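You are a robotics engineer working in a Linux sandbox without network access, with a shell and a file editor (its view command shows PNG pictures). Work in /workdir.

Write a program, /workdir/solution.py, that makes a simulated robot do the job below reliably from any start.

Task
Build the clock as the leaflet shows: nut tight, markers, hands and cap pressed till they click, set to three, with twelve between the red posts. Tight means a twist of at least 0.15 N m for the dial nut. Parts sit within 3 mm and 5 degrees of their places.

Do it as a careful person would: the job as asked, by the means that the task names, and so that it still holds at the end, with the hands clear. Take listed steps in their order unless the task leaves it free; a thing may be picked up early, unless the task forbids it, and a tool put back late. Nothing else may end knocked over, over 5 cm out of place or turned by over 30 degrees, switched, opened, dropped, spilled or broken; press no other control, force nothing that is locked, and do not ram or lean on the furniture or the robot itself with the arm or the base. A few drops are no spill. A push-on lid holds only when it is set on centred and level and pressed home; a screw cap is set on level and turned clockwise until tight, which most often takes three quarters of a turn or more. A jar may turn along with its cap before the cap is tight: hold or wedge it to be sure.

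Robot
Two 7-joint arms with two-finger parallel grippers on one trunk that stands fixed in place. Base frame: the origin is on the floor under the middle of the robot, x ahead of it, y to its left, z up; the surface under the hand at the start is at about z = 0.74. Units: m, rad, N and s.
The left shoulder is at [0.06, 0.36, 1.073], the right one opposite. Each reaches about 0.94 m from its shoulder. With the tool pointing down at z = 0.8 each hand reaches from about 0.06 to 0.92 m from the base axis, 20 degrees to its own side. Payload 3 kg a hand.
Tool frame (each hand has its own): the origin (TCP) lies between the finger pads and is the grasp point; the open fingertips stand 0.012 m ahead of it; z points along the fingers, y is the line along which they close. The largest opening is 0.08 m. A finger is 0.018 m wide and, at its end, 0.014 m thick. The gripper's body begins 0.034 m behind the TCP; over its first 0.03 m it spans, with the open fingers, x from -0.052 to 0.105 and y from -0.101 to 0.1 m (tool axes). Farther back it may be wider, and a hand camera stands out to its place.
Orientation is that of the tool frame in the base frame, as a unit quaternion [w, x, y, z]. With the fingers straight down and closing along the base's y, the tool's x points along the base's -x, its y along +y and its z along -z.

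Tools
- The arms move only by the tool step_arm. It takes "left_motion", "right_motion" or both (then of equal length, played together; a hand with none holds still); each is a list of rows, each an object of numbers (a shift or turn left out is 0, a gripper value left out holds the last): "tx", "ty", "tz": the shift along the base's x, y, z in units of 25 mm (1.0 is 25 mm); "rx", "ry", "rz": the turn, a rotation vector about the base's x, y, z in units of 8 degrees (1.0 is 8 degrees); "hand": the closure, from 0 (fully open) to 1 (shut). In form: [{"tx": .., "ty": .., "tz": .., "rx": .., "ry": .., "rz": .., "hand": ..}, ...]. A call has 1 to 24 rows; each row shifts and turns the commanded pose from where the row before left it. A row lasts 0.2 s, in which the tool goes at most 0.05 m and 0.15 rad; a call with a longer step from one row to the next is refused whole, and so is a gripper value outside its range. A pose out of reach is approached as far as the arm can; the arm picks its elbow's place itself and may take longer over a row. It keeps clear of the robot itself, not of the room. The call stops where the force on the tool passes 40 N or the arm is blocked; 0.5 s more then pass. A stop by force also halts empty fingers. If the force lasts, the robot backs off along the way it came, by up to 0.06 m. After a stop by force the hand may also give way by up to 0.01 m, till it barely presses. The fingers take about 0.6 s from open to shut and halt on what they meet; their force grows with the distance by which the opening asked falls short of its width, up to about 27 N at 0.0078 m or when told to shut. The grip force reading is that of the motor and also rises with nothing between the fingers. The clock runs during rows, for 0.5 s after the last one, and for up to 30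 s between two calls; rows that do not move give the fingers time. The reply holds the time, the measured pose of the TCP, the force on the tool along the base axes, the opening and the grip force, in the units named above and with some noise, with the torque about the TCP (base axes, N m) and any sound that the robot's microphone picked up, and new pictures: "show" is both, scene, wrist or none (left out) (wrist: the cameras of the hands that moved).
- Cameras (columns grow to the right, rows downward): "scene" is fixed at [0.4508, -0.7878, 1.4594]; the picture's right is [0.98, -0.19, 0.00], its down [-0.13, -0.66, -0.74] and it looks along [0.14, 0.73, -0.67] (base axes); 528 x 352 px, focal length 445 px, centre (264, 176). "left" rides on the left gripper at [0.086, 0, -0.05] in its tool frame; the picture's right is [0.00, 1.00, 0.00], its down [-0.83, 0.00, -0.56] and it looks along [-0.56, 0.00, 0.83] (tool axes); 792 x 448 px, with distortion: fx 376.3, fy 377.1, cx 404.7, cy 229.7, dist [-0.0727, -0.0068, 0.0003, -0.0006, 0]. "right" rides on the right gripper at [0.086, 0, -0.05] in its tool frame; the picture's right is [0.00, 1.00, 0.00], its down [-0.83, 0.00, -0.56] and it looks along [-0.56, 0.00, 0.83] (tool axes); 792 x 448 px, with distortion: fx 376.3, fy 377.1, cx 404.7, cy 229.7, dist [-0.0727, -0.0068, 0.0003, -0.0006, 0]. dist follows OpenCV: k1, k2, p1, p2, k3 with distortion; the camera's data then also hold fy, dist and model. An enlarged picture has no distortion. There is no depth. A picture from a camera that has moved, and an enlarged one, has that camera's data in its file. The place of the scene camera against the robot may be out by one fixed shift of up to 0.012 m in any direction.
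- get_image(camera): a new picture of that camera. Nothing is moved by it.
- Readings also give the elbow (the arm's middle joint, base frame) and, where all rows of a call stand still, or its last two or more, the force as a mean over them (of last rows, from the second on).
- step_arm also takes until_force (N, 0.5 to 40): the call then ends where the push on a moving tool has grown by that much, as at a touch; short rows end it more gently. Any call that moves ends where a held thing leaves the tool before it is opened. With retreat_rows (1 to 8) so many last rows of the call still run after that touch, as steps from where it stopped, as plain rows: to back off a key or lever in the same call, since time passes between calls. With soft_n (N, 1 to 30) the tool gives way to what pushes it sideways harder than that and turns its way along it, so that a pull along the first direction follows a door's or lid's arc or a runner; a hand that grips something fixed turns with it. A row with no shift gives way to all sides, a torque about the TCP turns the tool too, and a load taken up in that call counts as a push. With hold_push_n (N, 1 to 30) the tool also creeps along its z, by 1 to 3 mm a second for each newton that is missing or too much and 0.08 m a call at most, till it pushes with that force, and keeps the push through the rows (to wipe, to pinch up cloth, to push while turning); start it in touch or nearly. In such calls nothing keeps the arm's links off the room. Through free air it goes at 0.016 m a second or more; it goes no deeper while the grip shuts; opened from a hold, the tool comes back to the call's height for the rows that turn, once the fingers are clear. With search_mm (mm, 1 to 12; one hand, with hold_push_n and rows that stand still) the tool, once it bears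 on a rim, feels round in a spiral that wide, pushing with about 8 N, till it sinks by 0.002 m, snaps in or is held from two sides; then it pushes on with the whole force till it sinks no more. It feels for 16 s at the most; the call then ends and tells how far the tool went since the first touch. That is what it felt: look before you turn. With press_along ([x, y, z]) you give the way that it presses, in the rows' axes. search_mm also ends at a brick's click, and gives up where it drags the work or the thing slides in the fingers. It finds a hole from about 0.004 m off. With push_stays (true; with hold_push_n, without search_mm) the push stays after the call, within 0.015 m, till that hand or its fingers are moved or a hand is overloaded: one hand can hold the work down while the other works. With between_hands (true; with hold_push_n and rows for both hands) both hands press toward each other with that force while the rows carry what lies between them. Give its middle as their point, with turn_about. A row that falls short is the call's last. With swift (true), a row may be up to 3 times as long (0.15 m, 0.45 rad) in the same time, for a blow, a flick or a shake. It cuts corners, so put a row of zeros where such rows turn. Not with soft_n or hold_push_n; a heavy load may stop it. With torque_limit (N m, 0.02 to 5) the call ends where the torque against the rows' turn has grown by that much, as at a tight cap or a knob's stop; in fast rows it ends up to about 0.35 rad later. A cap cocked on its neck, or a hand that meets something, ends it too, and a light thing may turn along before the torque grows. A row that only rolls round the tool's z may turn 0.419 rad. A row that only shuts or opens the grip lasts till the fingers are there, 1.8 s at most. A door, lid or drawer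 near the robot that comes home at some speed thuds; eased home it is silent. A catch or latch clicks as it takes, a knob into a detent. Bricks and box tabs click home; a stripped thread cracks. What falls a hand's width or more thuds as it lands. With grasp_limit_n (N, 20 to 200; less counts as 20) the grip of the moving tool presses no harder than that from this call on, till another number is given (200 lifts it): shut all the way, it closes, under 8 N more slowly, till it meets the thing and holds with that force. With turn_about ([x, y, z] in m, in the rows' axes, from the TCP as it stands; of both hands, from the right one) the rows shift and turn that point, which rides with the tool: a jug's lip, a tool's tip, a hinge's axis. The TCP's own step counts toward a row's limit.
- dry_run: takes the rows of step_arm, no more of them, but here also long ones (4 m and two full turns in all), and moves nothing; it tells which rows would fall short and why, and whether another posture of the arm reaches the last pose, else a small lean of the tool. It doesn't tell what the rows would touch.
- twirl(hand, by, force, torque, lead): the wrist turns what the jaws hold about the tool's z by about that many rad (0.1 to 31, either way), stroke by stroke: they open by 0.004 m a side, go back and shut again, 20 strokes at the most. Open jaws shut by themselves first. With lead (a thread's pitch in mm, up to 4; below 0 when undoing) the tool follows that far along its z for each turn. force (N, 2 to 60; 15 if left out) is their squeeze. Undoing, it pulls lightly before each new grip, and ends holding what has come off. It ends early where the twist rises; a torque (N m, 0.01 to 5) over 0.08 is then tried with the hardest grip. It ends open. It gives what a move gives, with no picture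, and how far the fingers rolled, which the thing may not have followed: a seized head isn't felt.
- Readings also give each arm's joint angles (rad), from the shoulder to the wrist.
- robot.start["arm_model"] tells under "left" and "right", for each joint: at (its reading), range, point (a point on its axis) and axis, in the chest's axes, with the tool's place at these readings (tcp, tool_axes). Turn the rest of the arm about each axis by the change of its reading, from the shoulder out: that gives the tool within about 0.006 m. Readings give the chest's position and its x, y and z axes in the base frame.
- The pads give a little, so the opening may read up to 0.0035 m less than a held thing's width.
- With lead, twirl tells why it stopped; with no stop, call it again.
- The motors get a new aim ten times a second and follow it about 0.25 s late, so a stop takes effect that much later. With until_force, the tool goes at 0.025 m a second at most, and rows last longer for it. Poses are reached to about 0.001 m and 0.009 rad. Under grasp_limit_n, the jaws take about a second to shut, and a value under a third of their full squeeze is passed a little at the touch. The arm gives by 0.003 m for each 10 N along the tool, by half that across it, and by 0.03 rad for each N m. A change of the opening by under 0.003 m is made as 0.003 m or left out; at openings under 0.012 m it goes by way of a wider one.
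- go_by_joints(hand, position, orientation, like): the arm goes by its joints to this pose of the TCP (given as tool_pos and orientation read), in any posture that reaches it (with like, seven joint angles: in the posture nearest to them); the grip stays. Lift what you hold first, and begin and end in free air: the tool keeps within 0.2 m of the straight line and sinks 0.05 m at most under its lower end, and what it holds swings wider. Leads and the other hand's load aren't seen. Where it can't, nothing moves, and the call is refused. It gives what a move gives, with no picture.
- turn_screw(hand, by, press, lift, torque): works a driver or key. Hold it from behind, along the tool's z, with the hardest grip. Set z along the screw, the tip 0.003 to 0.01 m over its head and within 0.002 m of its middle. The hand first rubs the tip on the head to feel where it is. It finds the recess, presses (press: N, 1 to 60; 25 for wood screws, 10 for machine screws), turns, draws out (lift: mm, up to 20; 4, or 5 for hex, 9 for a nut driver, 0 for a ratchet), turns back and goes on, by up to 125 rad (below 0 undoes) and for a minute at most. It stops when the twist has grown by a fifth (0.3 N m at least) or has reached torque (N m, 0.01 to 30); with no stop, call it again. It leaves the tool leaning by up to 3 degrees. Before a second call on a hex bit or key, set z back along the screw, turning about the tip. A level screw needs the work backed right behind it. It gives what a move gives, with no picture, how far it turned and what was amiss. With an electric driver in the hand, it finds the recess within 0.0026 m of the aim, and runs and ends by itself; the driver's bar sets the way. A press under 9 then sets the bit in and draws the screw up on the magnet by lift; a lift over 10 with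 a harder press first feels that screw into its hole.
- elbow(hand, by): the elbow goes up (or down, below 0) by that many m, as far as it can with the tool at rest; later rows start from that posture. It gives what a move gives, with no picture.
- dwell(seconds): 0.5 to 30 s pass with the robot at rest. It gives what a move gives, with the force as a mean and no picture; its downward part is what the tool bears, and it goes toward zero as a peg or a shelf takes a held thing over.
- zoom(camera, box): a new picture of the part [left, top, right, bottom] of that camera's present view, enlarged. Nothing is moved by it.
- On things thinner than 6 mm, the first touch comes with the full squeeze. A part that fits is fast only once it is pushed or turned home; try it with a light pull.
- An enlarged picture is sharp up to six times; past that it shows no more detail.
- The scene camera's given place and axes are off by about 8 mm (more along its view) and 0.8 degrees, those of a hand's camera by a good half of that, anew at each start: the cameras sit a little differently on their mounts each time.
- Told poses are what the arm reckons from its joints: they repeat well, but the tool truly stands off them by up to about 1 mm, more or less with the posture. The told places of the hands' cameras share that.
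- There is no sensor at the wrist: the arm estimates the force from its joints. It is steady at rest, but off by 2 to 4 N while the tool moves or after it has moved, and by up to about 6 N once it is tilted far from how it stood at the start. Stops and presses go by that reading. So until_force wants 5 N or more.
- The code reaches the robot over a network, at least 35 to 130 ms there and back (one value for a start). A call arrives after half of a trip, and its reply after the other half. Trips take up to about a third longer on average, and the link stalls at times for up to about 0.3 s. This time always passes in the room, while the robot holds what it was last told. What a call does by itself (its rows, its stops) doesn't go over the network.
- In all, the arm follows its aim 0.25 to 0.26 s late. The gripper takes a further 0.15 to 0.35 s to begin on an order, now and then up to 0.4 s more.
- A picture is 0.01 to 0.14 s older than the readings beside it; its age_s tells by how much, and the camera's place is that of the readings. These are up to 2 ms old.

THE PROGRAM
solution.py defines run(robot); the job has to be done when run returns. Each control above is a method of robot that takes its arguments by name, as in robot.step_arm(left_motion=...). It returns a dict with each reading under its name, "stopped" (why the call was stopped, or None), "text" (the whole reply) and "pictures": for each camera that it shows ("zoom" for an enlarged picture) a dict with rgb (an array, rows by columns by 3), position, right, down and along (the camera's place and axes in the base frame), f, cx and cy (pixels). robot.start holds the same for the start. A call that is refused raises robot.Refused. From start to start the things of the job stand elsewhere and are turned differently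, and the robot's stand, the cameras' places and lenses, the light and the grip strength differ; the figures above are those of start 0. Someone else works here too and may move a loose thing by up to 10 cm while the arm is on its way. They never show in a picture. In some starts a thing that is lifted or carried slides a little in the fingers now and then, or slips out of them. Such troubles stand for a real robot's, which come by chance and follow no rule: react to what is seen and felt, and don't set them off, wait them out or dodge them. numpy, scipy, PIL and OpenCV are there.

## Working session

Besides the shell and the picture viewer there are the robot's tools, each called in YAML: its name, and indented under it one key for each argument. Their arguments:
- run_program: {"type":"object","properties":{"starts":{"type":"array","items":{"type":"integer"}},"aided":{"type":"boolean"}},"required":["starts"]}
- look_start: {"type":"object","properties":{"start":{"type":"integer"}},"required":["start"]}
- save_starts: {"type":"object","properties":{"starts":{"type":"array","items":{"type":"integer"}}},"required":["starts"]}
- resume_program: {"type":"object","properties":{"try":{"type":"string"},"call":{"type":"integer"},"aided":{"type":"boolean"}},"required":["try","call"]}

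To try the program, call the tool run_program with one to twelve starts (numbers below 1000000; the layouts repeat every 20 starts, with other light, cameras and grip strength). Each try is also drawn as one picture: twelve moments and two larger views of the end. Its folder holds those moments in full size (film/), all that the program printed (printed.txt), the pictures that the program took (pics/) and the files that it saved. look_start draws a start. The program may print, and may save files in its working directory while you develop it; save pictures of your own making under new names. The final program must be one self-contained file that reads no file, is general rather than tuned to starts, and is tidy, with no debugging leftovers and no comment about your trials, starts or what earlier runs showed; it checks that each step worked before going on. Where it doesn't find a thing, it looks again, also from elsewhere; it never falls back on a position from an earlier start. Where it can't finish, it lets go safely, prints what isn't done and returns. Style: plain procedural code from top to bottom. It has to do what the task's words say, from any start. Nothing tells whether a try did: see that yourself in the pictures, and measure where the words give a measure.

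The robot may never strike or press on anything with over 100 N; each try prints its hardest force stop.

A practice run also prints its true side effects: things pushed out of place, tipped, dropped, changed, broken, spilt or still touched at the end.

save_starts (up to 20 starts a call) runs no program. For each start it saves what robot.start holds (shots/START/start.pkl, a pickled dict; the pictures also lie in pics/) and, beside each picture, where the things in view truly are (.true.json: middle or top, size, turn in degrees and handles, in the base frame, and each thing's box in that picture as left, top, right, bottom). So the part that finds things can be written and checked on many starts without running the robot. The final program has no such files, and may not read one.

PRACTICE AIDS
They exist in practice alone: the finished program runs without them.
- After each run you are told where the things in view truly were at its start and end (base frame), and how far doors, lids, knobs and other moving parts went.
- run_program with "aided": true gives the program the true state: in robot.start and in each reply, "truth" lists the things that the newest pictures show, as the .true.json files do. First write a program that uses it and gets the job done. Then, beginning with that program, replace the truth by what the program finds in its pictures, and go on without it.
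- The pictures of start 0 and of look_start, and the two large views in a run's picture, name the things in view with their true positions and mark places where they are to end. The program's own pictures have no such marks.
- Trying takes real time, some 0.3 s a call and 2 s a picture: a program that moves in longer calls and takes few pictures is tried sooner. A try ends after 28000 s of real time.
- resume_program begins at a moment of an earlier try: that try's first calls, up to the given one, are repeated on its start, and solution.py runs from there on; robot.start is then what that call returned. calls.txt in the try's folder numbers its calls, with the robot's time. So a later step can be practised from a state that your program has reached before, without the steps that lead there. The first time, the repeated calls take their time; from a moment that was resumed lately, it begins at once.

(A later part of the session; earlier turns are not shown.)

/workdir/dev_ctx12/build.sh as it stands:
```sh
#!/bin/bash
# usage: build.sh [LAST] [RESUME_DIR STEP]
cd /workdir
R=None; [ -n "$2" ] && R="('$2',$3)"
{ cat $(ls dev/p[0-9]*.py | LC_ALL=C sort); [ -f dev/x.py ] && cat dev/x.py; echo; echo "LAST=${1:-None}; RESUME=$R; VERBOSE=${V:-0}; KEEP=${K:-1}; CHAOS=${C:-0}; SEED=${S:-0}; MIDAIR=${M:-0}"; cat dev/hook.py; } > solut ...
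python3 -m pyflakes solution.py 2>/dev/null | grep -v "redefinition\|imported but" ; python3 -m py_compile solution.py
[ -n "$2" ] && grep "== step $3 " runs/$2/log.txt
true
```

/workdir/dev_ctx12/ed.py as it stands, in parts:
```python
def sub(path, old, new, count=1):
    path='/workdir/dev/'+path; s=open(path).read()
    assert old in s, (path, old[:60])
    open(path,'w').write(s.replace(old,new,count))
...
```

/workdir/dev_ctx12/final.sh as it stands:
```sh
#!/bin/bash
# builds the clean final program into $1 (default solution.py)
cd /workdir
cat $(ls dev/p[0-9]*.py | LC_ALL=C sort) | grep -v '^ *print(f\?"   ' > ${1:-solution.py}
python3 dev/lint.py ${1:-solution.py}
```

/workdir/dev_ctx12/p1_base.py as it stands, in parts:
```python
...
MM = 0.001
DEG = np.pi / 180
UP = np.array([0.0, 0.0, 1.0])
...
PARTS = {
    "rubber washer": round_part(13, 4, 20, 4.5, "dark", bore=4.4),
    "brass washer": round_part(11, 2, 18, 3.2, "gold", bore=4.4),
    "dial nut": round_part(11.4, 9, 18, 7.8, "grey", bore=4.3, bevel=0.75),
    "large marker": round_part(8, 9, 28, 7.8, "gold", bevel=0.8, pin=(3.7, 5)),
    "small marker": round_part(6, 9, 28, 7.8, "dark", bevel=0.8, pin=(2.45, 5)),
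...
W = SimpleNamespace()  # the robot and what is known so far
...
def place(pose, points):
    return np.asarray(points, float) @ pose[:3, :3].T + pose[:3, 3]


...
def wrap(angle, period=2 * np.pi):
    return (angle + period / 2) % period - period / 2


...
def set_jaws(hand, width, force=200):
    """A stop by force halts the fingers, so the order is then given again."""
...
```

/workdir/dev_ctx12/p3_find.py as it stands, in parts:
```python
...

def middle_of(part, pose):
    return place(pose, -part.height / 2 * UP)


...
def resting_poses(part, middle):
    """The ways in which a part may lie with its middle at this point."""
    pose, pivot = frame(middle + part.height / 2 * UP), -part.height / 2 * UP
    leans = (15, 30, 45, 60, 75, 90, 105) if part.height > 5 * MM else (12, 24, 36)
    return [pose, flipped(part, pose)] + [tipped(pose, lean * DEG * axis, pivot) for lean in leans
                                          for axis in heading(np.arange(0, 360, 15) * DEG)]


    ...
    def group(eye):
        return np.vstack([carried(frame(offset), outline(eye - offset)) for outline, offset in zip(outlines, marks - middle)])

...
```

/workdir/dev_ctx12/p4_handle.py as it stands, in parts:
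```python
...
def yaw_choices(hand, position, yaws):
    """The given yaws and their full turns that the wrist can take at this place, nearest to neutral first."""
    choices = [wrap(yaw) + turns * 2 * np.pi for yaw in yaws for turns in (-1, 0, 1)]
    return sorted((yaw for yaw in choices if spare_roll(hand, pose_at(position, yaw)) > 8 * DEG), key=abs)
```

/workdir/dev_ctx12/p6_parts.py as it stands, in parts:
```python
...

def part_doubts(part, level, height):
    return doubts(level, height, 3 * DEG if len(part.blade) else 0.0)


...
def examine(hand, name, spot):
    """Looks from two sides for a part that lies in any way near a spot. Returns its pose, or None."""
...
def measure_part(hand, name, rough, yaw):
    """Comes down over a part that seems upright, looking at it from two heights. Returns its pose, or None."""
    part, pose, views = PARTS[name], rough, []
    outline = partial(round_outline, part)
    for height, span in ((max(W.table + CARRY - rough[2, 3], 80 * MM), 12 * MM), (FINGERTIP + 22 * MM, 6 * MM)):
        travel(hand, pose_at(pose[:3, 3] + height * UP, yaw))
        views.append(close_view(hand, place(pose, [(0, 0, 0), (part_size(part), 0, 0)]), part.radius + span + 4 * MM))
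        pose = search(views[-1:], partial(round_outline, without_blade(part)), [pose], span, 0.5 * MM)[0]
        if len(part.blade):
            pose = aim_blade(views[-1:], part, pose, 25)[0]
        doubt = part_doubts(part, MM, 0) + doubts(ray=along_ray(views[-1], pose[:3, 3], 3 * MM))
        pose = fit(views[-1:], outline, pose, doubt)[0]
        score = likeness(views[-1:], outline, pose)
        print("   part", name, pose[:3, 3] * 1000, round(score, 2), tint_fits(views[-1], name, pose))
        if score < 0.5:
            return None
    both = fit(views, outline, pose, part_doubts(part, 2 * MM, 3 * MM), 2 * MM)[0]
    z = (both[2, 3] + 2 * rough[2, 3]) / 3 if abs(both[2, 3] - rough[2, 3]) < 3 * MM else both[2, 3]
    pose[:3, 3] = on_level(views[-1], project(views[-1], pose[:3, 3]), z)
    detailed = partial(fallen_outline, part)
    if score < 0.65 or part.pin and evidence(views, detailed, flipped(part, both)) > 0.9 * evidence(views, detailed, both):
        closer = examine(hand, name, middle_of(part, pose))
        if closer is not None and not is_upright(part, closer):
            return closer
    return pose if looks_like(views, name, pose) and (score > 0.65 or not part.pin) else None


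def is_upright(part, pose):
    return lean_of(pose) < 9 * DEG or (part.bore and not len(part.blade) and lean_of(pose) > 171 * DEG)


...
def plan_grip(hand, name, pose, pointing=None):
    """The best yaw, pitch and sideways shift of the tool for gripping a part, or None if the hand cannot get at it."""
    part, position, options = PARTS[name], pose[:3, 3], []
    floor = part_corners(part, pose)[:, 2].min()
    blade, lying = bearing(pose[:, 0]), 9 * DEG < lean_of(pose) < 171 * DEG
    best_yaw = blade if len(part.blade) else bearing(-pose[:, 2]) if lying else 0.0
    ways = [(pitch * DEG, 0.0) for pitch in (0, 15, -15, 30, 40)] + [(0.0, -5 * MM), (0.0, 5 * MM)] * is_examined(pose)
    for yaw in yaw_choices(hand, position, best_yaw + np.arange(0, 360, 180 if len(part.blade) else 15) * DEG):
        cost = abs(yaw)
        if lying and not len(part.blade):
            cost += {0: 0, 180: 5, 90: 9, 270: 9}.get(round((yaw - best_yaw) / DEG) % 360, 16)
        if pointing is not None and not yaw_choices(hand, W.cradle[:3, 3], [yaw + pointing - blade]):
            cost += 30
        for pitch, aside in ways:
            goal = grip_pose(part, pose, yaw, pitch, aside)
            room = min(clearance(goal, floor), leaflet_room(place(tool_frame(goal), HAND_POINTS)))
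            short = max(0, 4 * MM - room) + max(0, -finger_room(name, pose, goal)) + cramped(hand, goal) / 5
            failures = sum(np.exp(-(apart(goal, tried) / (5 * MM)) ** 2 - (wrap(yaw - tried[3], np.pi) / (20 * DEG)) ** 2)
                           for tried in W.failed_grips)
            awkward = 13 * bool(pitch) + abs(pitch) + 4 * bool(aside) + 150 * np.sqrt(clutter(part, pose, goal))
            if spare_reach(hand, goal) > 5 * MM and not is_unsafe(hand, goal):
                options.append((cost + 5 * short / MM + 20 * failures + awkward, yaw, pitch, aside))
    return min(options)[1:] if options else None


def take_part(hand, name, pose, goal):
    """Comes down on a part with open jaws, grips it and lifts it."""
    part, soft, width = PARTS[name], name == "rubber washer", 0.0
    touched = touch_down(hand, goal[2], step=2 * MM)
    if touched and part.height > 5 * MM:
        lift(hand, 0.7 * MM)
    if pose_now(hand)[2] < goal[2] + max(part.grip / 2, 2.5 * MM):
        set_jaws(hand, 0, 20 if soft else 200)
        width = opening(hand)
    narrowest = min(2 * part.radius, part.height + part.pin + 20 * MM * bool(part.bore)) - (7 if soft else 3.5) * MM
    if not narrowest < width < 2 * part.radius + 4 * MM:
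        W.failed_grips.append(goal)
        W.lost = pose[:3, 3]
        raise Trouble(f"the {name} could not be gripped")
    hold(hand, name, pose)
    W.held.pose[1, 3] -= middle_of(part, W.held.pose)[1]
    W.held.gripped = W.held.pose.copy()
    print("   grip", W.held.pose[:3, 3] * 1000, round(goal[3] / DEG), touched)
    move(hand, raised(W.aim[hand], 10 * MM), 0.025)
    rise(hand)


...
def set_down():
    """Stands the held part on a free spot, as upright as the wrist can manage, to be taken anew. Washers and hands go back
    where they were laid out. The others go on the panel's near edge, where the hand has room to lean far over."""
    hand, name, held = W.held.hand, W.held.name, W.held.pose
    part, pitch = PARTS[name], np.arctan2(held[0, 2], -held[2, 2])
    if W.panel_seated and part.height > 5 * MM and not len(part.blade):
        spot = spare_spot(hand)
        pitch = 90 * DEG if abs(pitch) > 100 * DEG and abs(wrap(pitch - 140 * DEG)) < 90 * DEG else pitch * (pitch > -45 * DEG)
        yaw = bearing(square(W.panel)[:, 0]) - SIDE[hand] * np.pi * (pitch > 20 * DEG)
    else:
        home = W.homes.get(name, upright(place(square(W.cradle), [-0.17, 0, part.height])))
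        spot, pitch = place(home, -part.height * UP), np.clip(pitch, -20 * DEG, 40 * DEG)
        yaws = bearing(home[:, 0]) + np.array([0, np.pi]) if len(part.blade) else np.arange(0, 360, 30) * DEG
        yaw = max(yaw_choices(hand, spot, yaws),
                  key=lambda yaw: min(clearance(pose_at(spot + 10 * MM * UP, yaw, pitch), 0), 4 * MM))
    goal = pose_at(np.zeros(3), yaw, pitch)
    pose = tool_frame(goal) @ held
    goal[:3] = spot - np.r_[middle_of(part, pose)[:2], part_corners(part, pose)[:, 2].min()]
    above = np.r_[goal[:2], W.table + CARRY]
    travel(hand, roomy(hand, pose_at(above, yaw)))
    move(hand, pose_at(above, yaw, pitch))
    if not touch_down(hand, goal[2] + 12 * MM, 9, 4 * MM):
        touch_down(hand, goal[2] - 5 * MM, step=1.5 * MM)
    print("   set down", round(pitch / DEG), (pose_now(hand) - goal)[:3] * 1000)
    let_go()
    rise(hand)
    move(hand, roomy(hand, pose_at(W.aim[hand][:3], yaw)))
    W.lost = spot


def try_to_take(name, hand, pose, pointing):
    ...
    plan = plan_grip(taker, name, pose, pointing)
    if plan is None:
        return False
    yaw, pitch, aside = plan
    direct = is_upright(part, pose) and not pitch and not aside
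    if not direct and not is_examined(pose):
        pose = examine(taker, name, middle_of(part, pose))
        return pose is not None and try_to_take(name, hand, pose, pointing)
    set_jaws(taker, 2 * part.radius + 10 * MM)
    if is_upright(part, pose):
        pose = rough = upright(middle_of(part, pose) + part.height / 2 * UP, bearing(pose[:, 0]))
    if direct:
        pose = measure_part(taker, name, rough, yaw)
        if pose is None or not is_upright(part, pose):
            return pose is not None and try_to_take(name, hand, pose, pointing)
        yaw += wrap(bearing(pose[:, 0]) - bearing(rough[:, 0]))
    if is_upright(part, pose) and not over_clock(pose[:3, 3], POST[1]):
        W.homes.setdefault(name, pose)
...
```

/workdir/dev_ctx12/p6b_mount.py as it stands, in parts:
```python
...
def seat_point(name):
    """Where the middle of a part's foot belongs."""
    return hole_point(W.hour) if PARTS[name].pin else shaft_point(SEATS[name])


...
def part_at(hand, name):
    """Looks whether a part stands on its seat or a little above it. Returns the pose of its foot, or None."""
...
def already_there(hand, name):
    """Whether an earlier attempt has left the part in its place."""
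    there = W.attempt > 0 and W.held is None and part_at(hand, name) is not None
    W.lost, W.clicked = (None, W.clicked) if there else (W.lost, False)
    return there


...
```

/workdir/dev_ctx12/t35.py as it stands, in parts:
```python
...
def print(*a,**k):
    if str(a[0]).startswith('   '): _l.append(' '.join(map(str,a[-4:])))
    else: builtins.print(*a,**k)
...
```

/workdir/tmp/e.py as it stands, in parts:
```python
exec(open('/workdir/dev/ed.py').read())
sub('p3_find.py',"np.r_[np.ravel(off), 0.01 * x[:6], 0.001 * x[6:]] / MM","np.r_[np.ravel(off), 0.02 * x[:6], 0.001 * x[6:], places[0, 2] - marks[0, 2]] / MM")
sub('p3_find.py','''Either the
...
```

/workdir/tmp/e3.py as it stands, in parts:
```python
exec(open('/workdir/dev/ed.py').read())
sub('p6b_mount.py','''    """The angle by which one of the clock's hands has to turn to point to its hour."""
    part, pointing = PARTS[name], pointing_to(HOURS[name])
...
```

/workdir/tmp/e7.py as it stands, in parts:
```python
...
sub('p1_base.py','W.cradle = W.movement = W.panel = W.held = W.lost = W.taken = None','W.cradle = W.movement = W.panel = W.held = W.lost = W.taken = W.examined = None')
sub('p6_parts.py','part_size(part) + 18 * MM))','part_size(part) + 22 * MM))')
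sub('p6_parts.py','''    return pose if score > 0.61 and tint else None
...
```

```bash
cd /workdir; f=runs/074_start207/log.txt; grep -n '^== step' $f | tr '\n' ';' | cut -c1-1500; echo; awk '/^== step 5 /,/^== step 6 /' $f | cut -c1-170 | head -60; awk '/^== step 14 /,/^== step 19 /' $f | grep -v '^  #' | cut -c1-170
```

```text
1:== step 0 right camera's calibration call 1 real 0 elbow y 0.35;14:== step 1 left camera's calibration call 27 real 20 elbow y 0.36;28:== step 2 movement call 54 real 46 elbow y 0.36;64:== step 3 rubber washer call 103 real 93 elbow y 0.36;133:== step 4 panel call 179 real 184 elbow y 0.36;192:== step 5 brass washer call 266 real 266 elbow y 0.36;247:== step 6 dial nut call 329 real 326 elbow y 0.36;309:== step 7 large marker 1 call 395 real 548 elbow y 0.31;344:== step 8 large marker 2 call 430 real 584 elbow y 0.33;370:== step 9 large marker 3 call 456 real 615 elbow y 0.32;405:== step 10 large marker 4 call 491 real 650 elbow y 0.29;440:== step 11 small marker 1 call 526 real 687 elbow y 0.30;466:== step 12 small marker 2 call 552 real 719 elbow y 0.32;492:== step 13 small marker 3 call 578 real 745 elbow y 0.28;518:== step 14 small marker 4 call 604 real 777 elbow y 0.32;544:== step 15 small marker 5 call 630 real 803 elbow y 0.30;571:== step 16 small marker 6 call 656 real 827 elbow y 0.31;597:== step 17 small marker 7 call 682 real 859 elbow y 0.29;623:== step 18 small marker 8 call 708 real 882 elbow y 0.30;875:== step 19 hour hand call 1050 real 1227 elbow y 0.36;918:== step 20 minute hand call 1091 real 1283 elbow y 0.36;975:== step 21 cap call 1146 real 1346 elbow y 0.36;1003:== step 22 last look at the clock call 1174 real 1377 elbow y 0.25;1026:== step 23 end call 1182;

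== step 5 brass washer call 266 real 266 elbow y 0.36
  #267 t340 step_arm 10  r [ 360.6 -440.9 1050.1] F[ 1.  1. -1.] w80.0 
  #268 t343 step_arm 7  l [ 529.9  171.3 1021.1] F[ 2. -0. -2.] w0.0 
  #274 t347 step_arm 1{'hand': 0.6}  l [ 530.1  169.9 1019.8] F[ 1.  1. -1.] w31.9 
  #275 t349 step_arm 5  l [608.  160.  879.7] F[-0.  1. -0.] w31.9 
   part brass washer [608.7  159.33 758.72] 0.91 True
  #278 t351 step_arm 3  l [609.1 159.3 792.6] F[ 2.  2. -1.] w31.9 
   part brass washer [608.82 159.28 758.76] 0.82 True
  #281 t353 step_arm 1  l [609.6 159.  775.3] F[-0.  0. -0.] w31.9 
  #282 t354 step_arm 5 {'until_force': 6.0} l [609.6 158.9 770.6] F[0. 0. 2.] w31.9 stopped in row 4 (left hand): the force on the tool changed by as much as was asked; t
Trouble with the brass washer: the brass washer could not be gripped
  #284 t356 step_arm 1{'hand': 0.50125}  l [609.6 158.8 770.6] F[-0.  1.  2.] w40.0 
  #285 t358 step_arm 3  l [609.5 159.8 879.5] F[2. 0. 0.] w40.0 
  #286 t360 step_arm 8  l [ 551.4 -126.3  942.8] F[ 1.  2. -4.] w40.0 
   cradle [ 569.96 -125.25  740.09] 5.3 0.92
  #289 t362 step_arm 2  l [ 570.5 -125.6  880.9] F[-1.  1.  1.] w40.0 
  #290 t363 step_arm 1  l [ 569.8 -125.6  863.4] F[1. 1. 1.] w40.0 
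   dial [ 0.14 -0.46  0.35] 1.0
   shaft [ 0.26 -0.68 -0.12] 0.8 0.72
   sits [-0.05  0.06 -2.02] 0.17 0.15
  #294 t365 step_arm 1  l [ 570.7 -125.7  880. ] F[0. 0. 0.] w40.0 
  #295 t367 go_by_joints 0 [ 0.74  0.7   0.02  1.55 -0.01  0.9  -0.28] l [ 570.4 -126.3  879.6] F[1. 0. 1.] w40.0 
  #296 t368 step_arm 1  l [ 570.3 -126.3  862.9] F[ 1.  0. -0.] w40.0 
   dial [-0.85  0.41  0.05] 1.0
   shaft [ 0.16 -0.17 -0.1 ] 0.83 0.78
   sits [ 0.29  0.2  -1.71] 0.17 0.15
  #300 t370 step_arm 1{'hand': 0.6}  l [ 570.3 -126.2  863. ] F[ 1.  0. -0.] w31.9 
  #301 t371 step_arm 1  l [ 569.9 -125.9  879.1] F[2. 2. 0.] w31.9 
  #302 t373 step_arm 8  l [609.4 158.6 880.8] F[3. 1. 1.] w31.9 
   part brass washer [608.43 159.42 758.93] 0.89 True
  #305 t376 step_arm 3  l [608.7 158.6 793.8] F[1. 1. 2.] w31.9 
   part brass washer [608.39 159.12 758.87] 0.9 True
  #308 t378 step_arm 1  l [608.9 158.6 776. ] F[-0. -0.  1.] w31.9 
  #309 t379 step_arm 5 {'until_force': 6.0} l [609.3 158.1 766.5] F[1. 1. 3.] w31.9 
  #310 t380 step_arm 1{'hand': 1.0}  l [609.8 158.5 767. ] F[3. 0. 3.] w20.8 
   grip [1.05 0.   8.59] -45 False
  #311 t382 step_arm 3  l [608.5 158.5 776.4] F[ 0.  1. -1.] w20.8 
  #312 t383 step_arm 3  l [608.6 158.7 880. ] F[-1.  2.  0.] w20.8 
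  #313 t386 step_arm 15  l [ 569.5 -126.8  879.8] F[-0.  2. -0.] w20.8 
  #314 t388 step_arm 2  l [ 569.8 -127.   857.6] F[1. 1. 1.] w20.8 
   dial [-0.08  0.03  0.04] 1.0
   held 0.66 [ 1.45 -0.5   8.56] 0.0 0.81
  #318 t391 step_arm 7  l [ 570.3 -125.3  857.6] F[1. 1. 2.] w20.8 
   held 0.65 [ 1.44 -0.5   8.56] 0.0 0.78
   shaft [ 0.28 -0.51 -0.01] 0.85 0.69
  #321 t393 step_arm 1  l [ 571.3 -126.   847.7] F[2. 0. 2.] w20.8 
  #322 t398 step_arm 24 {'until_force': 6.0} l [ 571.7 -125.9  812.9] F[1. 1. 4.] w20.8 
  #323 t399 step_arm 2 {'until_force': 6.0} l [ 572.  -126.3  812.9] F[1. 0. 8.] w20.8 
   down [ 0.72 -0.16  1.44]
  #324 t400 step_arm 1{'hand': 0.615}  l [ 571.9 -126.1  813. ] F[0. 2. 2.] w30.9 
  #325 t401 step_arm 2  l [ 571.5 -125.7  839.1] F[ 0. -1. -0.] w30.9 
  #326 t402 step_arm 1  l [ 569.9 -125.9  862. ] F[1. 0. 0.] w30.9 
   dial [ 0.16  0.65 -0.  ] 1.0
   shaft [-0.19 -0.28 -0.1 ] 0.85 0.74
   sits [0.15 0.05 0.37] 0.81 0.71
== step 6 dial nut call 329 real 326 elbow y 0.36
== step 14 small marker 4 call 604 real 777 elbow y 0.32
   part small marker [538.63 167.37 766.24] 0.95 True
   part small marker [539.08 167.32 766.85] 0.96 True
   grip [-0.03  0.    4.93] 0 False
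   dial [-0.43  0.47 -0.05] 0.99
   held -0.32 [-0.22 -0.41  4.93] 0.0 0.85
   hole 8 [ 0.34 -0.23  0.01] 0.67
   down [ 0.55 -0.24  0.62]
   pushed True
== step 15 small marker 5 call 630 real 803 elbow y 0.30
   part small marker [494.47 167.86 766.07] 0.95 True
   part small marker [494.99 167.8  766.77] 0.96 True
   grip [-0.15  0.    5.03] 0 False
   dial [ 0.91 -0.39 -0.06] 0.98
   held 0.05 [-0.12  0.02  5.03] 0.0 0.07
   SLID? [-0.24 -0.55  2.02] 0 0.93
   hole 2 [0.14 0.16 0.02] 0.67
   down [ 0.61 -0.27  0.76]
   pushed True
== step 16 small marker 6 call 656 real 827 elbow y 0.31
   part small marker [537.22 121.22 765.92] 0.95 True
   part small marker [537.57 121.11 766.87] 0.96 True
   grip [-0.23 -0.    3.97] 0 False
   dial [-0.58  0.42  0.08] 0.98
   held 0.11 [-0.16 -0.31  3.98] 0.0 0.86
   hole 7 [-0.19  0.17  0.02] 0.67
   down [0.21 0.01 1.05]
   pushed True
== step 17 small marker 7 call 682 real 859 elbow y 0.29
   part small marker [492.54 122.95 766.13] 0.96 True
   part small marker [493.18 122.55 766.78] 0.97 True
   grip [0.49 0.02 4.65] 0 False
   dial [ 0.3   0.12 -0.34] 0.98
   held -0.59 [ 0.13 -0.45  4.66] 0.0 0.85
   hole 4 [ 0.17 -0.12  0.03] 0.71
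   down [0.62 0.1  0.91]
   pushed True
== step 18 small marker 8 call 708 real 882 elbow y 0.30
   part small marker [504.1   78.87 768.09] 0.71 True
   part small marker [504.86  79.01 768.52] 0.77 True
   grip [-0.5   0.    4.52] 0 False
   dial [ 0.22 -0.15  0.13] 0.97
   held 1.3 [ 0.28 -0.15  4.52] 0.0 0.56
   SLID? [ 0.05 -0.45  1.67] 0 0.52
   SLID? [ 0.17 -0.39  1.64] 15 0.6
   hole 5 [ 0.23 -0.18  0.03] 0.62
   down [0.66 0.01 0.21]
   pushed False
   dial [ 0.44 -0.18 -0.06] 0.92
   sits [-0.02 -1.4  -0.65] 0.68 0.85
   top press [ 0.61 -4.55  3.01] False
   dial [-0.45  0.17  0.05] 0.93
   sits [ 0.04  0.09 -0.03] 0.68 0.88
   top press [-0.15 -4.61  3.06] False
   dial [ 0.22  0.04 -0.04] 0.91
   sits [-0.03 -1.08 -0.05] 0.63 0.84
   top press [ 0.43 -4.97  3.2 ] False
Trouble with the small marker 8: the small marker does not click
   cradle [ 571.17 -125.87  740.29] 5.2 0.91
   dial [ 0.38 -0.11 -0.14] 0.91
   sits [-0.03 -1.04 -0.04] 0.58 0.81
   dial [0.02 0.   0.06] 0.91
   sits [ 0.01 -1.04 -0.18] 0.58 0.83
   top press [-0.4  -4.65  3.  ] False
   dial [ 0.1   0.05 -0.11] 0.93
   sits [-0.03 -0.8   0.  ] 0.66 0.8
   top press [-0.3  -4.41  3.11] False
   dial [0.2  0.01 0.1 ] 0.94
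   sits [ 0.02 -0.22  0.03] 0.64 0.82
   top press [-0.1  -5.71  3.21] False
Trouble with the small marker 8: the small marker does not click
   cradle [ 571.37 -125.81  740.12] 5.1 0.88
   dial [ 0.53 -0.41  0.1 ] 0.92
   sits [ 0.03 -0.21  0.02] 0.58 0.76
   dial [-0.01 -0.01  0.05] 0.92
   sits [ 0.04 -0.15 -0.01] 0.61 0.83
   top press [-0.24 -4.73  3.03] False
   dial [ 0.02  0.04 -0.23] 0.93
   sits [ 0.06 -0.22 -0.04] 0.61 0.77
   top press [-0.14 -4.84  3.36] False
   dial [ 0.1  -0.08 -0.04] 0.93
   sits [ 0.04 -0.25 -0.04] 0.54 0.78
   top press [-0.63 -4.85  3.3 ] False
Trouble with the small marker 8: the small marker does not click
   cradle [ 571.51 -125.59  740.11] 5.2 0.83
   dial [ 0.6  -0.49 -0.1 ] 0.91
   sits [ 0.03 -0.73 -0.24] 0.54 0.77
   dial [-0.13 -0.07  0.18] 0.92
   sits [-0.   -0.69 -0.11] 0.56 0.77
   top press [-0.61 -4.27  3.11] False
   dial [ 0.17  0.15 -0.14] 0.94
   sits [ 0.11 -0.44 -0.13] 0.51 0.78
   top press [ 0.03 -5.    3.15] False
   dial [-0.06 -0.28  0.01] 0.92
   sits [ 0.12 -0.33 -0.07] 0.47 0.72
   top press [ 0.19 -5.03  3.24] False
Trouble with the small marker 8: the small marker does not click
   cradle [ 571.4  -125.93  740.17] 5.2 0.84
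   dial [ 0.67 -0.23  0.21] 0.91
   sits [ 0.03  0.18 -0.73] 0.42 0.71
   dial [-0.57 -0.19 -0.06] 0.9
   sits [-1.06 -0.65  0.31] 0.37 0.6
   stray small marker [503.61 -95.79 804.82] [503.32 -95.72 806.27] 96 -166 0.7 True
   plan left -166 0 0.0 0.0
   grip [-1.1  -0.    7.39] -166 False
   set down 96 [-0.2  -0.64 -0.27]
   stray small marker [486.05 -82.63 805.45] [485.   -83.12 810.54] 4 39 0.94 True
   part small marker [486.15 -83.07 813.65] 0.96 True
   part small marker [486.32 -83.15 813.86] 0.96 True
   grip [-0.43  0.01  4.37] 0 False
   dial [ 0.57  0.22 -0.22] 0.97
   held 0.32 [-0.24 -0.3   4.38] 0.0 0.76
   hole 5 [ 0.2  -0.18  0.03] 0.62
   down [ 0.26 -0.16  1.31]
   pushed True
== step 19 hour hand call 1050 real 1227 elbow y 0.36
```

```bash
cd /workdir; cat > dev/t60.py <<'E'
import glob,re,numpy as np,collections
S=collections.defaultdict(list); nf=collections.Counter(); low=[]
for f in sorted(glob.glob('/workdir/runs/0[4-7]*/log.txt')):
    L=open(f).read().split('\n'); step=''
    P=[]
    for i,l in enumerate(L):
        if l.startswith('== step'): step=re.sub(r' \d* ?call.*','',l.split(' ',3)[3])
        if l.startswith('   pushed'): nf[step,l.split()[-1]]+=1
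        m=re.match(r'   part (\w+ marker) \[(.*)\] ([\d.]+)',l)
        if m:
            P.append((i,m.group(1),float(m.group(3))))
            if len(P)>1 and i-P[-2][0]==2:
                S[m.group(1)].append((P[-2][2],P[-1][2]))
                if min(P[-2][2],P[-1][2])<0.8: low.append((f.split('/')[3],i,m.group(1),P[-2][2],P[-1][2]))
for k,v in S.items():
    v=np.array(v); print(k,len(v),np.percentile(v,[0,1,2,5,10,25,50],axis=0).T)
print(nf); print(len(low)); print([l for l in low if 'small' in l[2]])
E
python3 dev/t60.py; ls runs/074_start207/v07[0-3]*; ls runs/*/v*.pkl | cut -d/ -f2 | uniq | tr '\n' ' '
```

```text
large marker 262 [[0.83   0.8861 0.89   0.89   0.9    0.91   0.92  ]
 [0.86   0.8861 0.9022 0.91   0.911  0.92   0.93  ]]
small marker 548 [[0.51   0.5794 0.6    0.9    0.92   0.94   0.95  ]
 [0.13   0.5    0.51   0.92   0.93   0.95   0.96  ]]
Counter({('small marker', 'True'): 415, ('large marker', 'True'): 176, ('small marker', '1'): 76, ('cap', 'True'): 53, ('large marker', 'False'): 45, ('large marker', '1'): 28, ('small marker', 'False'): 25, ('large marker', '0'): 12, ('minute hand', '1'): 7, ('hour hand', '1'): 5, ('cap', '0'): 5, ('hour hand', '0'): 5, ('cap', '1'): 4, ('small marker', '0'): 4, ('minute hand', '0'): 3, ('cap', 'False'): 2})
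20
[('059_start128', 75, 'small marker', 0.59, 0.51), ('059_start128', 108, 'small marker', 0.56, 0.49), ('059_start128', 116, 'small marker', 0.6, 0.53), ('059_start128', 149, 'small marker', 0.57, 0.49), ('059_start128', 210, 'small marker', 0.51, 0.43), ('059_start128', 218, 'small marker', 0.59, 0.51), ('059_start128', 251, 'small marker', 0.53, 0.42), ('060_start128', 131, 'small marker', 0.6, 0.51), ('060_start128', 144, 'small marker', 0.62, 0.5), ('060_start128', 235, 'small marker', 0.61, 0.5), ('060_start128', 248, 'small marker', 0.62, 0.51), ('060_start128', 366, 'small marker', 0.59, 0.52), ('060_start128', 379, 'small marker', 0.6, 0.54), ('060_start128', 498, 'small marker', 0.62, 0.53), ('060_start128', 511, 'small marker', 0.54, 0.54), ('060_start128', 611, 'small marker', 0.59, 0.52), ('060_start128', 624, 'small marker', 0.61, 0.51), ('062_start179', 622, 'small marker', 0.82, 0.13), ('062_start179', 643, 'small marker', 0.55, 0.56), ('074_start207', 633, 'small marker', 0.71, 0.77)]
runs/074_start207/v0702.jpg
runs/074_start207/v0702.pkl
runs/074_start207/v0715.jpg
runs/074_start207/v0715.pkl
runs/074_start207/v0721.jpg
runs/074_start207/v0721.pkl
runs/074_start207/v0727.jpg
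runs/074_start207/v0727.pkl
runs/074_start207/v0733.jpg
runs/074_start207/v0733.pkl
runs/074_start207/v0739.jpg
runs/074_start207/v0739.pkl
009_start14 010_start14 011_start14 012_start14 013_start14 014_start14 015_start14 016_start14 017_start14 019_start14 022_start14 023_start14 024_start0 024_start3 024_start6 024_start9 025_start26 025_start3 025_start9 026_start21 026_start22 026_start24 026_start25 026_start27 026_start28 026_start30 026_start31 026_start32 026_start33 027_start21 028_start28 029_start35 029_start36 029_start37 029_start38 029_start39 029_start41 029_start47 029_start50 030_start39 032_start50 033_start50 034_start50 035_start50 036_start50 037_start59 038_start59 039_start59 040_start55 040_start56 040_start57 040_start58 040_start61 040_start64 040_start65 040_start67 040_start70 040_start73 042_start67 043_start67 044_start67 045_start67 046_start67 047_start80 047_start82 047_start83 047_start86 047_start88 047_start89 047_start91 047_start92 047_start94 047_start99 056_start140 056_start143 056_start145 056_start146 056_start148 056_start149 056_start154 056_start157 057_start149 058_start161 058_start162 058_start163 058_start166 058_start167 058_start168 058_start172 058_start174 059_start128 060_start128 061_start128 062_start169 062_start170 062_start171 062_start173 062_start175 062_start176 062_start177 062_start179 065_start186 074_start207 
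```

```bash
cd /workdir; sed -n 140,417p dev/p1_base.py; cat > dev/t61.py <<'E'
import glob,re,numpy as np,collections
S=collections.defaultdict(list)
for f in sorted(glob.glob('/workdir/runs/0[4-7]*/log.txt')):
    L=open(f).read().split('\n'); P=[]
    for i,l in enumerate(L):
        m=re.match(r'   part ([a-z ]+) \[(.*)\] ([\d.]+)',l)
        if m:
            P.append((i,m.group(1),float(m.group(3))))
            if len(P)>1 and i-P[-2][0]==2: S[m.group(1)].append(min(P[-2][2],P[-1][2]))
for k,v in S.items(): print(k,len(v),np.sort(v)[:12],np.median(v))
E
python3 dev/t61.py
```

```text
def tool_pose(tool, near_yaw):
    """The inverse of tool_frame, with the yaw that lies nearest to near_yaw."""
    axis = np.cross(UP, -tool[:3, 2])
    lean = axis / np.sinc(np.arccos(np.clip(-tool[2, 2], -1, 1)) / np.pi)
    yaw = bearing((turn(-lean) @ tool[:3, :3] @ TOOL_DOWN)[:, 0])
    return np.r_[tool[:3, 3], near_yaw + wrap(yaw - near_yaw), lean[:2]]


def pose_at(position, yaw=0.0, pitch=0.0):
    """A tool pose; a pitch above zero makes the camera look more steeply down."""
    return np.r_[position, yaw, pitch * heading(yaw + np.pi / 2)[:2]]


def shifted(pose, shift):
    return pose + np.r_[shift, 0, 0, 0]


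def raised(pose, by):
    return shifted(pose, by * UP)


# ---------------------------------------------------------------- moving

def listen(reply):
    """Follows by ear whether the part in work has clicked home or popped out again, and passes on any touch of the arm."""
    for line in reply["text"].splitlines():
        if "leant on" in line:
            print(f"Warning: {line}")
        for word in line.replace(",", " ").split() if line.startswith("heard") else ():
            W.clicked = {"snap": True, "click": True, "pop": False}.get(word, W.clicked)
    return reply


def note(reply):
    """Keeps a reply, and notices in it when a held thing has slipped. Low down, jaws that stay apart may be on the shaft."""
    before, held, W.reply, W.settled = W.reply, W.held, listen(reply), False
    if held is None or opening(held.hand) > held.least:
        return reply
    W.reply = listen(W.robot.dwell(seconds=1))
    position = reading(held.hand, "tool_pos")
    if opening(held.hand) > LEAST_OPENING and position[2] > W.table + CLOCK_STEPS[-1][1] + FINGERTIP:
        held.least, held.spoiled = LEAST_OPENING, True
        raise Trouble(f"the {held.name} has shifted in the fingers")
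    W.held, W.lost = None, (position + before[held.hand + "_tool_pos"]) / 2
    raise Trouble(f"the {held.name} slipped out of the fingers")


def reading(hand, name):
    return np.array(W.reply[f"{hand}_{name}"])


def tool_now(hand):
    w, x, y, z = reading(hand, "orientation")
    return frame(reading(hand, "tool_pos"), Rotation.from_quat([x, y, z, w]).as_matrix())


def pose_now(hand):
    return tool_pose(tool_now(hand), W.aim[hand][3])


def opening(hand):
    return float(reading(hand, "grip_width"))


def row(shift=np.zeros(3), spin=np.zeros(3)):
    values = np.r_[np.asarray(shift) / (25 * MM), np.asarray(spin) / (8 * DEG)]
    return dict(zip(("tx", "ty", "tz", "rx", "ry", "rz"), map(float, values)))


def play(paths, **options):
    """Runs the hands through lists of tool poses, one row each. Returns why it was stopped, or None."""
    count = len(next(iter(paths.values())))
    for first in range(0, count, 24):
        motions = {}
        for hand, path in paths.items():
            tools = [tool_frame(pose) for pose in [W.aim[hand], *path[first:first + 24]]]
            motions[hand + "_motion"] = [row(b[:3, 3] - a[:3, 3], turn_vector(b[:3, :3] @ a[:3, :3].T))
                                         for a, b in zip(tools, tools[1:])]
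        stopped = note(W.robot.step_arm(**motions, **options))["stopped"]
        for hand, path in paths.items():
            done = path[first:first + 24]
            W.aim[hand] = np.array(done[len(done) // 2 if stopped else -1])
            if stopped:
                W.aim[hand] = pose_now(hand)
        if stopped:
            return stopped
    return None


def lines(goals, speed):
    """Straight paths from the present aims to the goals, all with the same number of rows."""
    steps = 1
    for hand, goal in goals.items():
        change = goal - W.aim[hand]
        steps = max(steps, np.linalg.norm(change[:3]) / (0.2 * speed),
                    (abs(change[3]) + np.linalg.norm(change[4:])) / 0.14)
    return {hand: list(np.linspace(W.aim[hand], goal, int(np.ceil(steps)) + 1)[1:]) for hand, goal in goals.items()}


def move_hands(goals, speed=0.2):
    """A move through free air, gentle with a part in hand. The arm lands a little off its aim, so the aim is averaged."""
    stopped = play(lines(goals, speed if W.held is None else min(speed, 0.1)))
    if stopped:
        raise Trouble(f"a move was stopped: {stopped}")
    for hand, goal in goals.items():
        error = pose_now(hand) - goal
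        if np.linalg.norm(error[:3]) > 6 * MM:
            W.aim[hand] = goal + error
            raise Trouble(f"the {hand} hand fell short of its goal")
        W.aim[hand] = goal + 0.3 * error


def move(hand, goal, speed=0.2):
    move_hands({hand: goal}, speed)


def lift(hand, by, speed=0.1):
    """Straight up from a touch or a press, after which the aim is no longer known."""
    play(lines({hand: raised(W.aim[hand], by)}, speed))
    W.aim[hand] = pose_now(hand)


def set_jaws(hand, width, force=200):
    """A stop by force halts the fingers, so the order is then given again."""
    closure = float(np.clip(1 - width / FULL_OPENING, 0, 1))
    for _ in range(3):
        if not note(W.robot.step_arm(**{hand + "_motion": [{"hand": closure}]}, grasp_limit_n=force))["stopped"]:
            return
        W.aim[hand] = pose_now(hand)


def rest(seconds=0.5):
    note(W.robot.dwell(seconds=seconds))
    W.settled = True


def shoulder(hand):
    return np.array([0.06, 0.36 * SIDE[hand], 1.073])


def azimuth(hand, pose):
    return bearing(pose[:3] - shoulder(hand))


def follow_wrist(hand):
    """Takes up the tool's pose after the arm has gone its own way."""
    W.aim[hand][3] = SIDE[hand] * reading(hand, "joint angles")[6] + azimuth(hand, W.aim[hand])
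    W.aim[hand] = pose_now(hand)


def spare_reach(hand, pose):
    """How much farther the arm could stretch at this tool pose."""
    axis = tool_frame(pose)[:3, 2]
    offset = pose[:3] - 0.207 * axis - shoulder(hand)
    along = offset @ axis
    return 0.719 - np.hypot(along, np.linalg.norm(offset - along * axis) - 0.088)


def cramped(hand, pose, margin=0.0):
    """By how much the wrist is too near the shoulder at this tool pose. The elbow then cannot fold and swings outward."""
    return max(0.0, 0.31 + margin - apart(pose[:3] - 0.207 * tool_frame(pose)[:3, 2], shoulder(hand)))


def roomy(hand, pose):
    """The tool pose shifted from or toward the shoulder, as far as the elbow or the arm's length needs."""
    return shifted(pose, (cramped(hand, pose) - max(0.0, 12 * MM - spare_reach(hand, pose))) * heading(azimuth(hand, pose)))


def spare_roll(hand, pose):
    """How far the last wrist joint stays from its stops at this tool pose."""
    roll = SIDE[hand] * (pose[3] - azimuth(hand, pose))
    return min(119 * DEG - roll, roll + 209 * DEG)


# ---------------------------------------------------------------- cameras

def told_camera(picture):
    axes = np.array([picture["right"], picture["down"], picture["along"]]).T
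    return frame(picture["position"], Rotation.from_matrix(axes).as_matrix())


def project(view, points):
    seen = (np.asarray(points) - view.camera[:3, 3]) @ view.camera[:3, :3]
    return seen[..., :2] / np.maximum(seen[..., 2:], 1e-3) * view.f + view.centre


def on_level(view, pixels, z):
    """Where the rays through these pixels meet the height z."""
    slopes = (np.asarray(pixels) - view.centre) / view.f
    rays = np.concatenate([slopes, np.ones_like(slopes[..., :1])], -1) @ view.camera[:3, :3].T
    return view.camera[:3, 3] + rays * (z - view.camera[2, 3]) / rays[..., 2:]


def hide(view, corners):
    """Marks the part of a view that a convex body with these corners covers."""
    hull = cv2.convexHull(np.clip(project(view, corners), -2e4, 2e4).astype(np.int32))
    cv2.fillConvexPoly(view.clear, hull, 0)


def make_view(hand, picture, rgb, f, centre, clear):
    """A picture with its calibrated camera, the tool's frame at that moment and the fingers masked."""
    tool = frame(reading(hand, "tool_pos"), (told_camera(picture) @ inverse(W.told_mount[hand]))[:3, :3])
    view = SimpleNamespace(hand=hand, shade=np.log(rgb.astype(np.float32) + 16), clear=clear, fields={},
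                           f=f, centre=np.array(centre), tool=tool, camera=tool @ W.mount[hand])
    half, margin = opening(hand) / 2, W.mount_doubt[hand]
    for side in (-1, 1):
        for sections in (((0.012, 0, 0.014), (-0.006, 0, 0.014)), ((-0.006, 0.005, 0.014), (-0.03, 0.013, 0.03))):
            hide(view, place(tool, [(x * (0.0095 + margin), side * (half + y), z + margin) for x in (-1, 1)
                                    for z, inner, outer in sections for y in (inner - margin / 4, outer + margin)]))
    return view


def enlarge(hand, box):
    if not W.settled:
        rest()
    return listen(W.robot.zoom(camera=hand, box=[float(edge) for edge in box]))["pictures"]["zoom"]


def close_view(hand, points, margin):
    """An enlarged picture that holds these points with a margin around them."""
    lens = W.lens[hand]
    seen = place(inverse(tool_now(hand) @ W.mount[hand]), np.atleast_2d(points))
    slopes = seen[:, :2] / seen[:, 2:]
    square = (slopes ** 2).sum(1, keepdims=True).clip(0, 2)
    pixels = slopes * (1 + lens.k1 * square + lens.k2 * square ** 2) * lens.f + lens.centre
    spread = margin * lens.f / seen[:, 2:] * np.sqrt(1 + square)
    low, high = (pixels - spread).min(0), (pixels + spread).max(0)
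    size = lens.size * np.clip(((high - low) / lens.size).max(), 1 / 6, 1)
    corner = np.clip((low + high - size) / 2, 0, lens.size - size)
    picture = enlarge(hand, np.r_[corner, corner + size])
    rgb = picture["rgb"]
    centre = (picture["cx"] - 0.5, picture["cy"] - 0.5)
    return make_view(hand, picture, rgb, picture["f"], centre, np.ones(rgb.shape[:2], np.uint8))


def wide_view(hand):
    """The camera's whole field at twice its resolution, blended from four enlarged pictures."""
    lens = W.lens[hand]
    f, size, centre = 2 * lens.f, tuple(int(n) for n in 2.1 * lens.size), 2.1 * lens.centre
    total, weights = np.zeros((size[1], size[0], 3), np.float32), np.zeros(size[::-1], np.float32)
    for corner in np.array([(0, 0), (0.46, 0), (0, 0.46), (0.46, 0.46)]):
        picture = enlarge(hand, np.r_[corner * lens.size, (corner + 0.54) * lens.size])
        scale = f / picture["f"]
        warp = np.c_[scale * np.eye(2), centre - scale * np.array([picture["cx"] - 0.5, picture["cy"] - 0.5])]
        inside = np.pad(np.ones(np.array(picture["rgb"].shape[:2]) - 4, np.uint8), 2)
        weight = cv2.warpAffine(cv2.distanceTransform(inside, cv2.DIST_L1, 3), warp, size)
        tile = cv2.warpAffine(picture["rgb"], warp, size).astype(np.float32)
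        shared = (weight > 1) & (weights > 1)
        if shared.any():
            tile *= (total[shared] / weights[shared, None]).sum(0) / tile[shared].sum(0)
        total += tile * weight[..., None]
        weights += weight
    rgb = total / np.maximum(weights, 1e-6)[..., None]
    return make_view(hand, picture, rgb, f, centre, (weights > 1).astype(np.uint8))


def viewpoint(hand, target, distance, yaw=0.0, pitch=0.0):
    """The tool pose that has the target in the middle of the hand's picture."""
    pose = pose_at(np.zeros(3), yaw, pitch)
    pose[:3] = target - place(tool_frame(pose) @ W.mount[hand], [0, 0, distance])
    return pose


def begin(robot):
    W.robot, W.reply, W.table, W.pushed = robot, robot.start, TABLE_Z, 0.0
    W.settled = W.clicked = W.panel_carried = W.panel_seated = False
    W.cradle = W.movement = W.panel = W.leaflet = W.held = W.lost = W.taken = W.examined = None
    W.views, W.failed_grips, W.homes, W.filled = [], [], {}, set()
    W.aim, W.lens, W.told_mount, W.mount, W.mount_doubt = {}, {}, {}, {}, {}
    for hand in HANDS:
        picture = robot.start["pictures"][hand]
        W.aim[hand] = tool_pose(tool_now(hand), 0.0)
        W.lens[hand] = SimpleNamespace(f=picture["f"], centre=np.array([picture["cx"], picture["cy"]]),
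                                       k1=picture["dist"][0], k2=picture["dist"][1],
                                       size=np.array(picture["rgb"].shape[1::-1], float))
        W.told_mount[hand] = inverse(tool_now(hand)) @ told_camera(picture)
        W.mount[hand], W.mount_doubt[hand] = W.told_mount[hand], 8 * MM
rubber washer 84 [0.81 0.81 0.81 0.81 0.81 0.81 0.82 0.82 0.82 0.82 0.82 0.82] 0.84
brass washer 66 [0.79 0.8  0.8  0.8  0.8  0.8  0.81 0.81 0.81 0.81 0.81 0.81] 0.82
dial nut 69 [0.01 0.01 0.64 0.68 0.68 0.68 0.69 0.69 0.7  0.7  0.7  0.71] 0.74
large marker 262 [0.83 0.86 0.87 0.88 0.89 0.89 0.89 0.89 0.89 0.89 0.89 0.89] 0.92
small marker 548 [0.13 0.42 0.43 0.49 0.49 0.5  0.5  0.51 0.51 0.51 0.51 0.51] 0.95
hour hand 62 [0.02 0.02 0.56 0.8  0.82 0.82 0.83 0.85 0.85 0.85 0.85 0.85] 0.87
minute hand 66 [0.01 0.02 0.83 0.83 0.84 0.84 0.84 0.84 0.84 0.84 0.85 0.85] 0.86
cap 64 [0.91 0.91 0.91 0.92 0.92 0.92 0.92 0.92 0.92 0.92 0.92 0.92] 0.94
```

```bash
cd /workdir; cat dev/ed.py; python3 - <<'E'
exec(open('/workdir/dev/ed.py').read())
import inspect
print(inspect.signature(sub))
E
grep -n "def yaw_choices" -A8 dev/p4_handle.py
```

```text
def sub(path, old, new, count=1):
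    path='/workdir/dev/'+path; s=open(path).read()
    assert old in s, (path, old[:60])
    open(path,'w').write(s.replace(old,new,count))
def between(path, a, b, new):
    path='/workdir/dev/'+path; s=open(path).read(); i=s.index(a); j=s.index(b,i+1) if b else len(s)
    open(path,'w').write(s[:i]+new+s[j:])
(path, old, new, count=1)
197:def yaw_choices(hand, position, yaws):
198-    """The given yaws and their full turns that the wrist can take at this place, nearest to neutral first."""
199-    choices = [wrap(yaw) + turns * 2 * np.pi for yaw in yaws for turns in (-1, 0, 1)]
200-    return sorted((yaw for yaw in choices if spare_roll(hand, pose_at(position, yaw)) > 8 * DEG), key=abs)
```

```bash
cd /workdir; python3 - <<'E'
exec(open('/workdir/dev/ed.py').read())
f='p6_parts.py'
sub(f,'''    """Comes down over a part that seems upright, looking at it from two heights. Returns its pose, or None."""
    part, pose, views = PARTS[name], rough, []
    outline = partial(round_outline, part)
''','''    """Comes down over a part that seems upright, looking at it from two heights. Returns its pose, or None.
    A marker or the cap has much the same outline when it lies along the line of sight, so it has to match closely."""
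    part, pose, views, doubtful = PARTS[name], rough, [], False
    outline = partial(round_outline, part)
''')
sub(f,'''        if score < 0.5:
            return None
    both =''','''        if score < 0.5:
            return None
        doubtful |= score < (0.65 if part.bore else 0.85)
    both =''')
sub(f,'''    if score < 0.65 or part.pin and evidence''','''    if doubtful or part.pin and evidence''')
sub(f,'''    for yaw in yaw_choices(hand, position, best_yaw + np.arange(0, 360, 180 if len(part.blade) else 15) * DEG):
        cost = abs(yaw)
''','''    on_rib = is_washer(part) and not lying and abs(position[2] - W.table - part.top) < 3 * MM
    for yaw in yaw_choices(hand, position, best_yaw + np.arange(0, 360, 180 if len(part.blade) else 15) * DEG):
        cost = abs(yaw) + 1000 * (on_rib and abs(wrap(yaw, np.pi)) > 31 * DEG)  # jaws askew catch the rib and jolt the tray
''')
sub(f,'''def part_doubts(''','''def is_washer(part):
    return part.height < 5 * MM


def part_doubts(''')
sub(f,'''    set_jaws(taker, 2 * part.radius + 10 * MM)
    if is_upright''','''    set_jaws(taker, 2 * part.radius + (5 if direct and is_washer(part) else 10) * MM)  # the nut may lie close by a washer
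    if is_upright''')
sub(f,'if touched and part.height > 5 * MM:','if touched and not is_washer(part):')
sub(f,'if W.panel_seated and part.height > 5 * MM and not len(part.blade):','if W.panel_seated and not is_washer(part) and not len(part.blade):')
sub('p3_find.py','leans = (15, 30, 45, 60, 75, 90, 105) if part.height > 5 * MM else (12, 24, 36)','leans = (12, 24, 36) if is_washer(part) else (15, 30, 45, 60, 75, 90, 105)')
f='p6b_mount.py'
sub(f,'''    """Whether an earlier attempt has left the part in its place."""
    there = W.attempt > 0 and W.held is None and part_at(hand, name) is not None
''','''    """Whether an earlier attempt has left the part in its place. A marker is also checked for lying across its hole."""
    there = W.attempt > 0 and W.held is None and part_at(hand, name) is not None
    if there and PARTS[name].pin and not W.clicked:
        W.lost = seat_point(name)
        pose = examine(hand, name, W.lost + PARTS[name].height / 2 * UP)
        there = pose is None or is_upright(PARTS[name], pose)
''')
E
grep -n "height [<>] 5 \* MM" dev/p*.py; python3 - <<'E'
import re
s=open('/workdir/dev/p6_parts.py').read()
s=s.replace('''def is_washer(part):
    return part.height < 5 * MM


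''','')
open('/workdir/dev/p6_parts.py','w').write(s)
s=open('/workdir/dev/p3_find.py').read()
s=s.replace('''def middle_of(''','''def is_washer(part):
    return part.height < 5 * MM


def middle_of(''',1)
open('/workdir/dev/p3_find.py','w').write(s)
E
dev/final.sh tmp/x.py; dev/build.sh 6 074_start207 5
```

```text
dev/p6_parts.py:10:    return part.height < 5 * MM
unused globals: []
unused local blade_outline {'eye'}
unused local hole_outline {'eye'}
unused local guides_outline {'eye'}
unused local leaflet_outline {'eye'}
W one-sided: {}
2432 lines; longest 130 ; over 130: []
== step 5 brass washer call 266 real 266 elbow y 0.36
```

resume_program:
  try: "074_start207"
  call: 266

```text
start 207: the program ran to its end; ended at 379 s after 38 calls; force stops 0; side effects: none; picture: runs/075_start207/film.png
truly, at the start (base frame, m): clock cradle middle [0.57, -0.125, 0.772], turned -85.0 degrees; clock movement middle [0.432, -0.5, 0.77], turned -105.0 degrees; rubber washer middle [0.608, 0.214, 0.758], turned -90.0 degrees; poured panel middle [0.632, -0.362, 0.792], turned -91.0 degrees; brass washer middle [0.608, 0.16, 0.757], turned -90.0 degrees; dial nut middle [0.616, 0.118, 0.753], turned 17.0 degrees; large marker middle [0.453, 0.213, 0.761], turned -90.0 degrees; small marker middle [0.497, 0.213, 0.761], turned -90.0 degrees; small marker middle [0.497, 0.167, 0.761], turned -90.0 degrees; large marker middle [0.453, 0.167, 0.761], turned -90.0 degrees; small marker middle [0.497, 0.121, 0.761], turned -90.0 degrees; small marker middle [0.497, 0.075, 0.761], turned -90.0 degrees; large marker middle [0.453, 0.121, 0.761], turned -90.0 degrees; small marker middle [0.541, 0.213, 0.761], turned -90.0 degrees; small marker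 middle [0.541, 0.167, 0.761], turned -90.0 degrees; large marker middle [0.453, 0.075, 0.761], turned -90.0 degrees
truly, at the end (base frame, m): clock cradle middle [0.57, -0.125, 0.772], turned -85.0 degrees; clock movement middle [0.579, -0.125, 0.804], turned -85.0 degrees; rubber washer middle [0.569, -0.126, 0.792], turned -67.0 degrees; poured panel middle [0.569, -0.126, 0.797], turned -85.0 degrees; brass washer middle [0.569, -0.126, 0.801], turned -90.0 degrees; dial nut middle [0.616, 0.118, 0.753], turned 17.0 degrees; large marker middle [0.453, 0.213, 0.761], turned -90.0 degrees; small marker middle [0.497, 0.213, 0.761], turned -90.0 degrees; small marker middle [0.497, 0.167, 0.761], turned -90.0 degrees; large marker middle [0.453, 0.167, 0.761], turned -90.0 degrees; small marker middle [0.497, 0.121, 0.761], turned -90.0 degrees; small marker middle [0.497, 0.075, 0.761], turned -90.0 degrees; large marker middle [0.453, 0.121, 0.761], turned -90.0 degrees; small marker middle [0.541, 0.213, 0.761], turned -90.0 degrees; small marker middle [0.541, 0.167, 0.761], turned -90.0 degrees; large marker middle [0.453, 0.075, 0.761], turned -90.0 degrees
```

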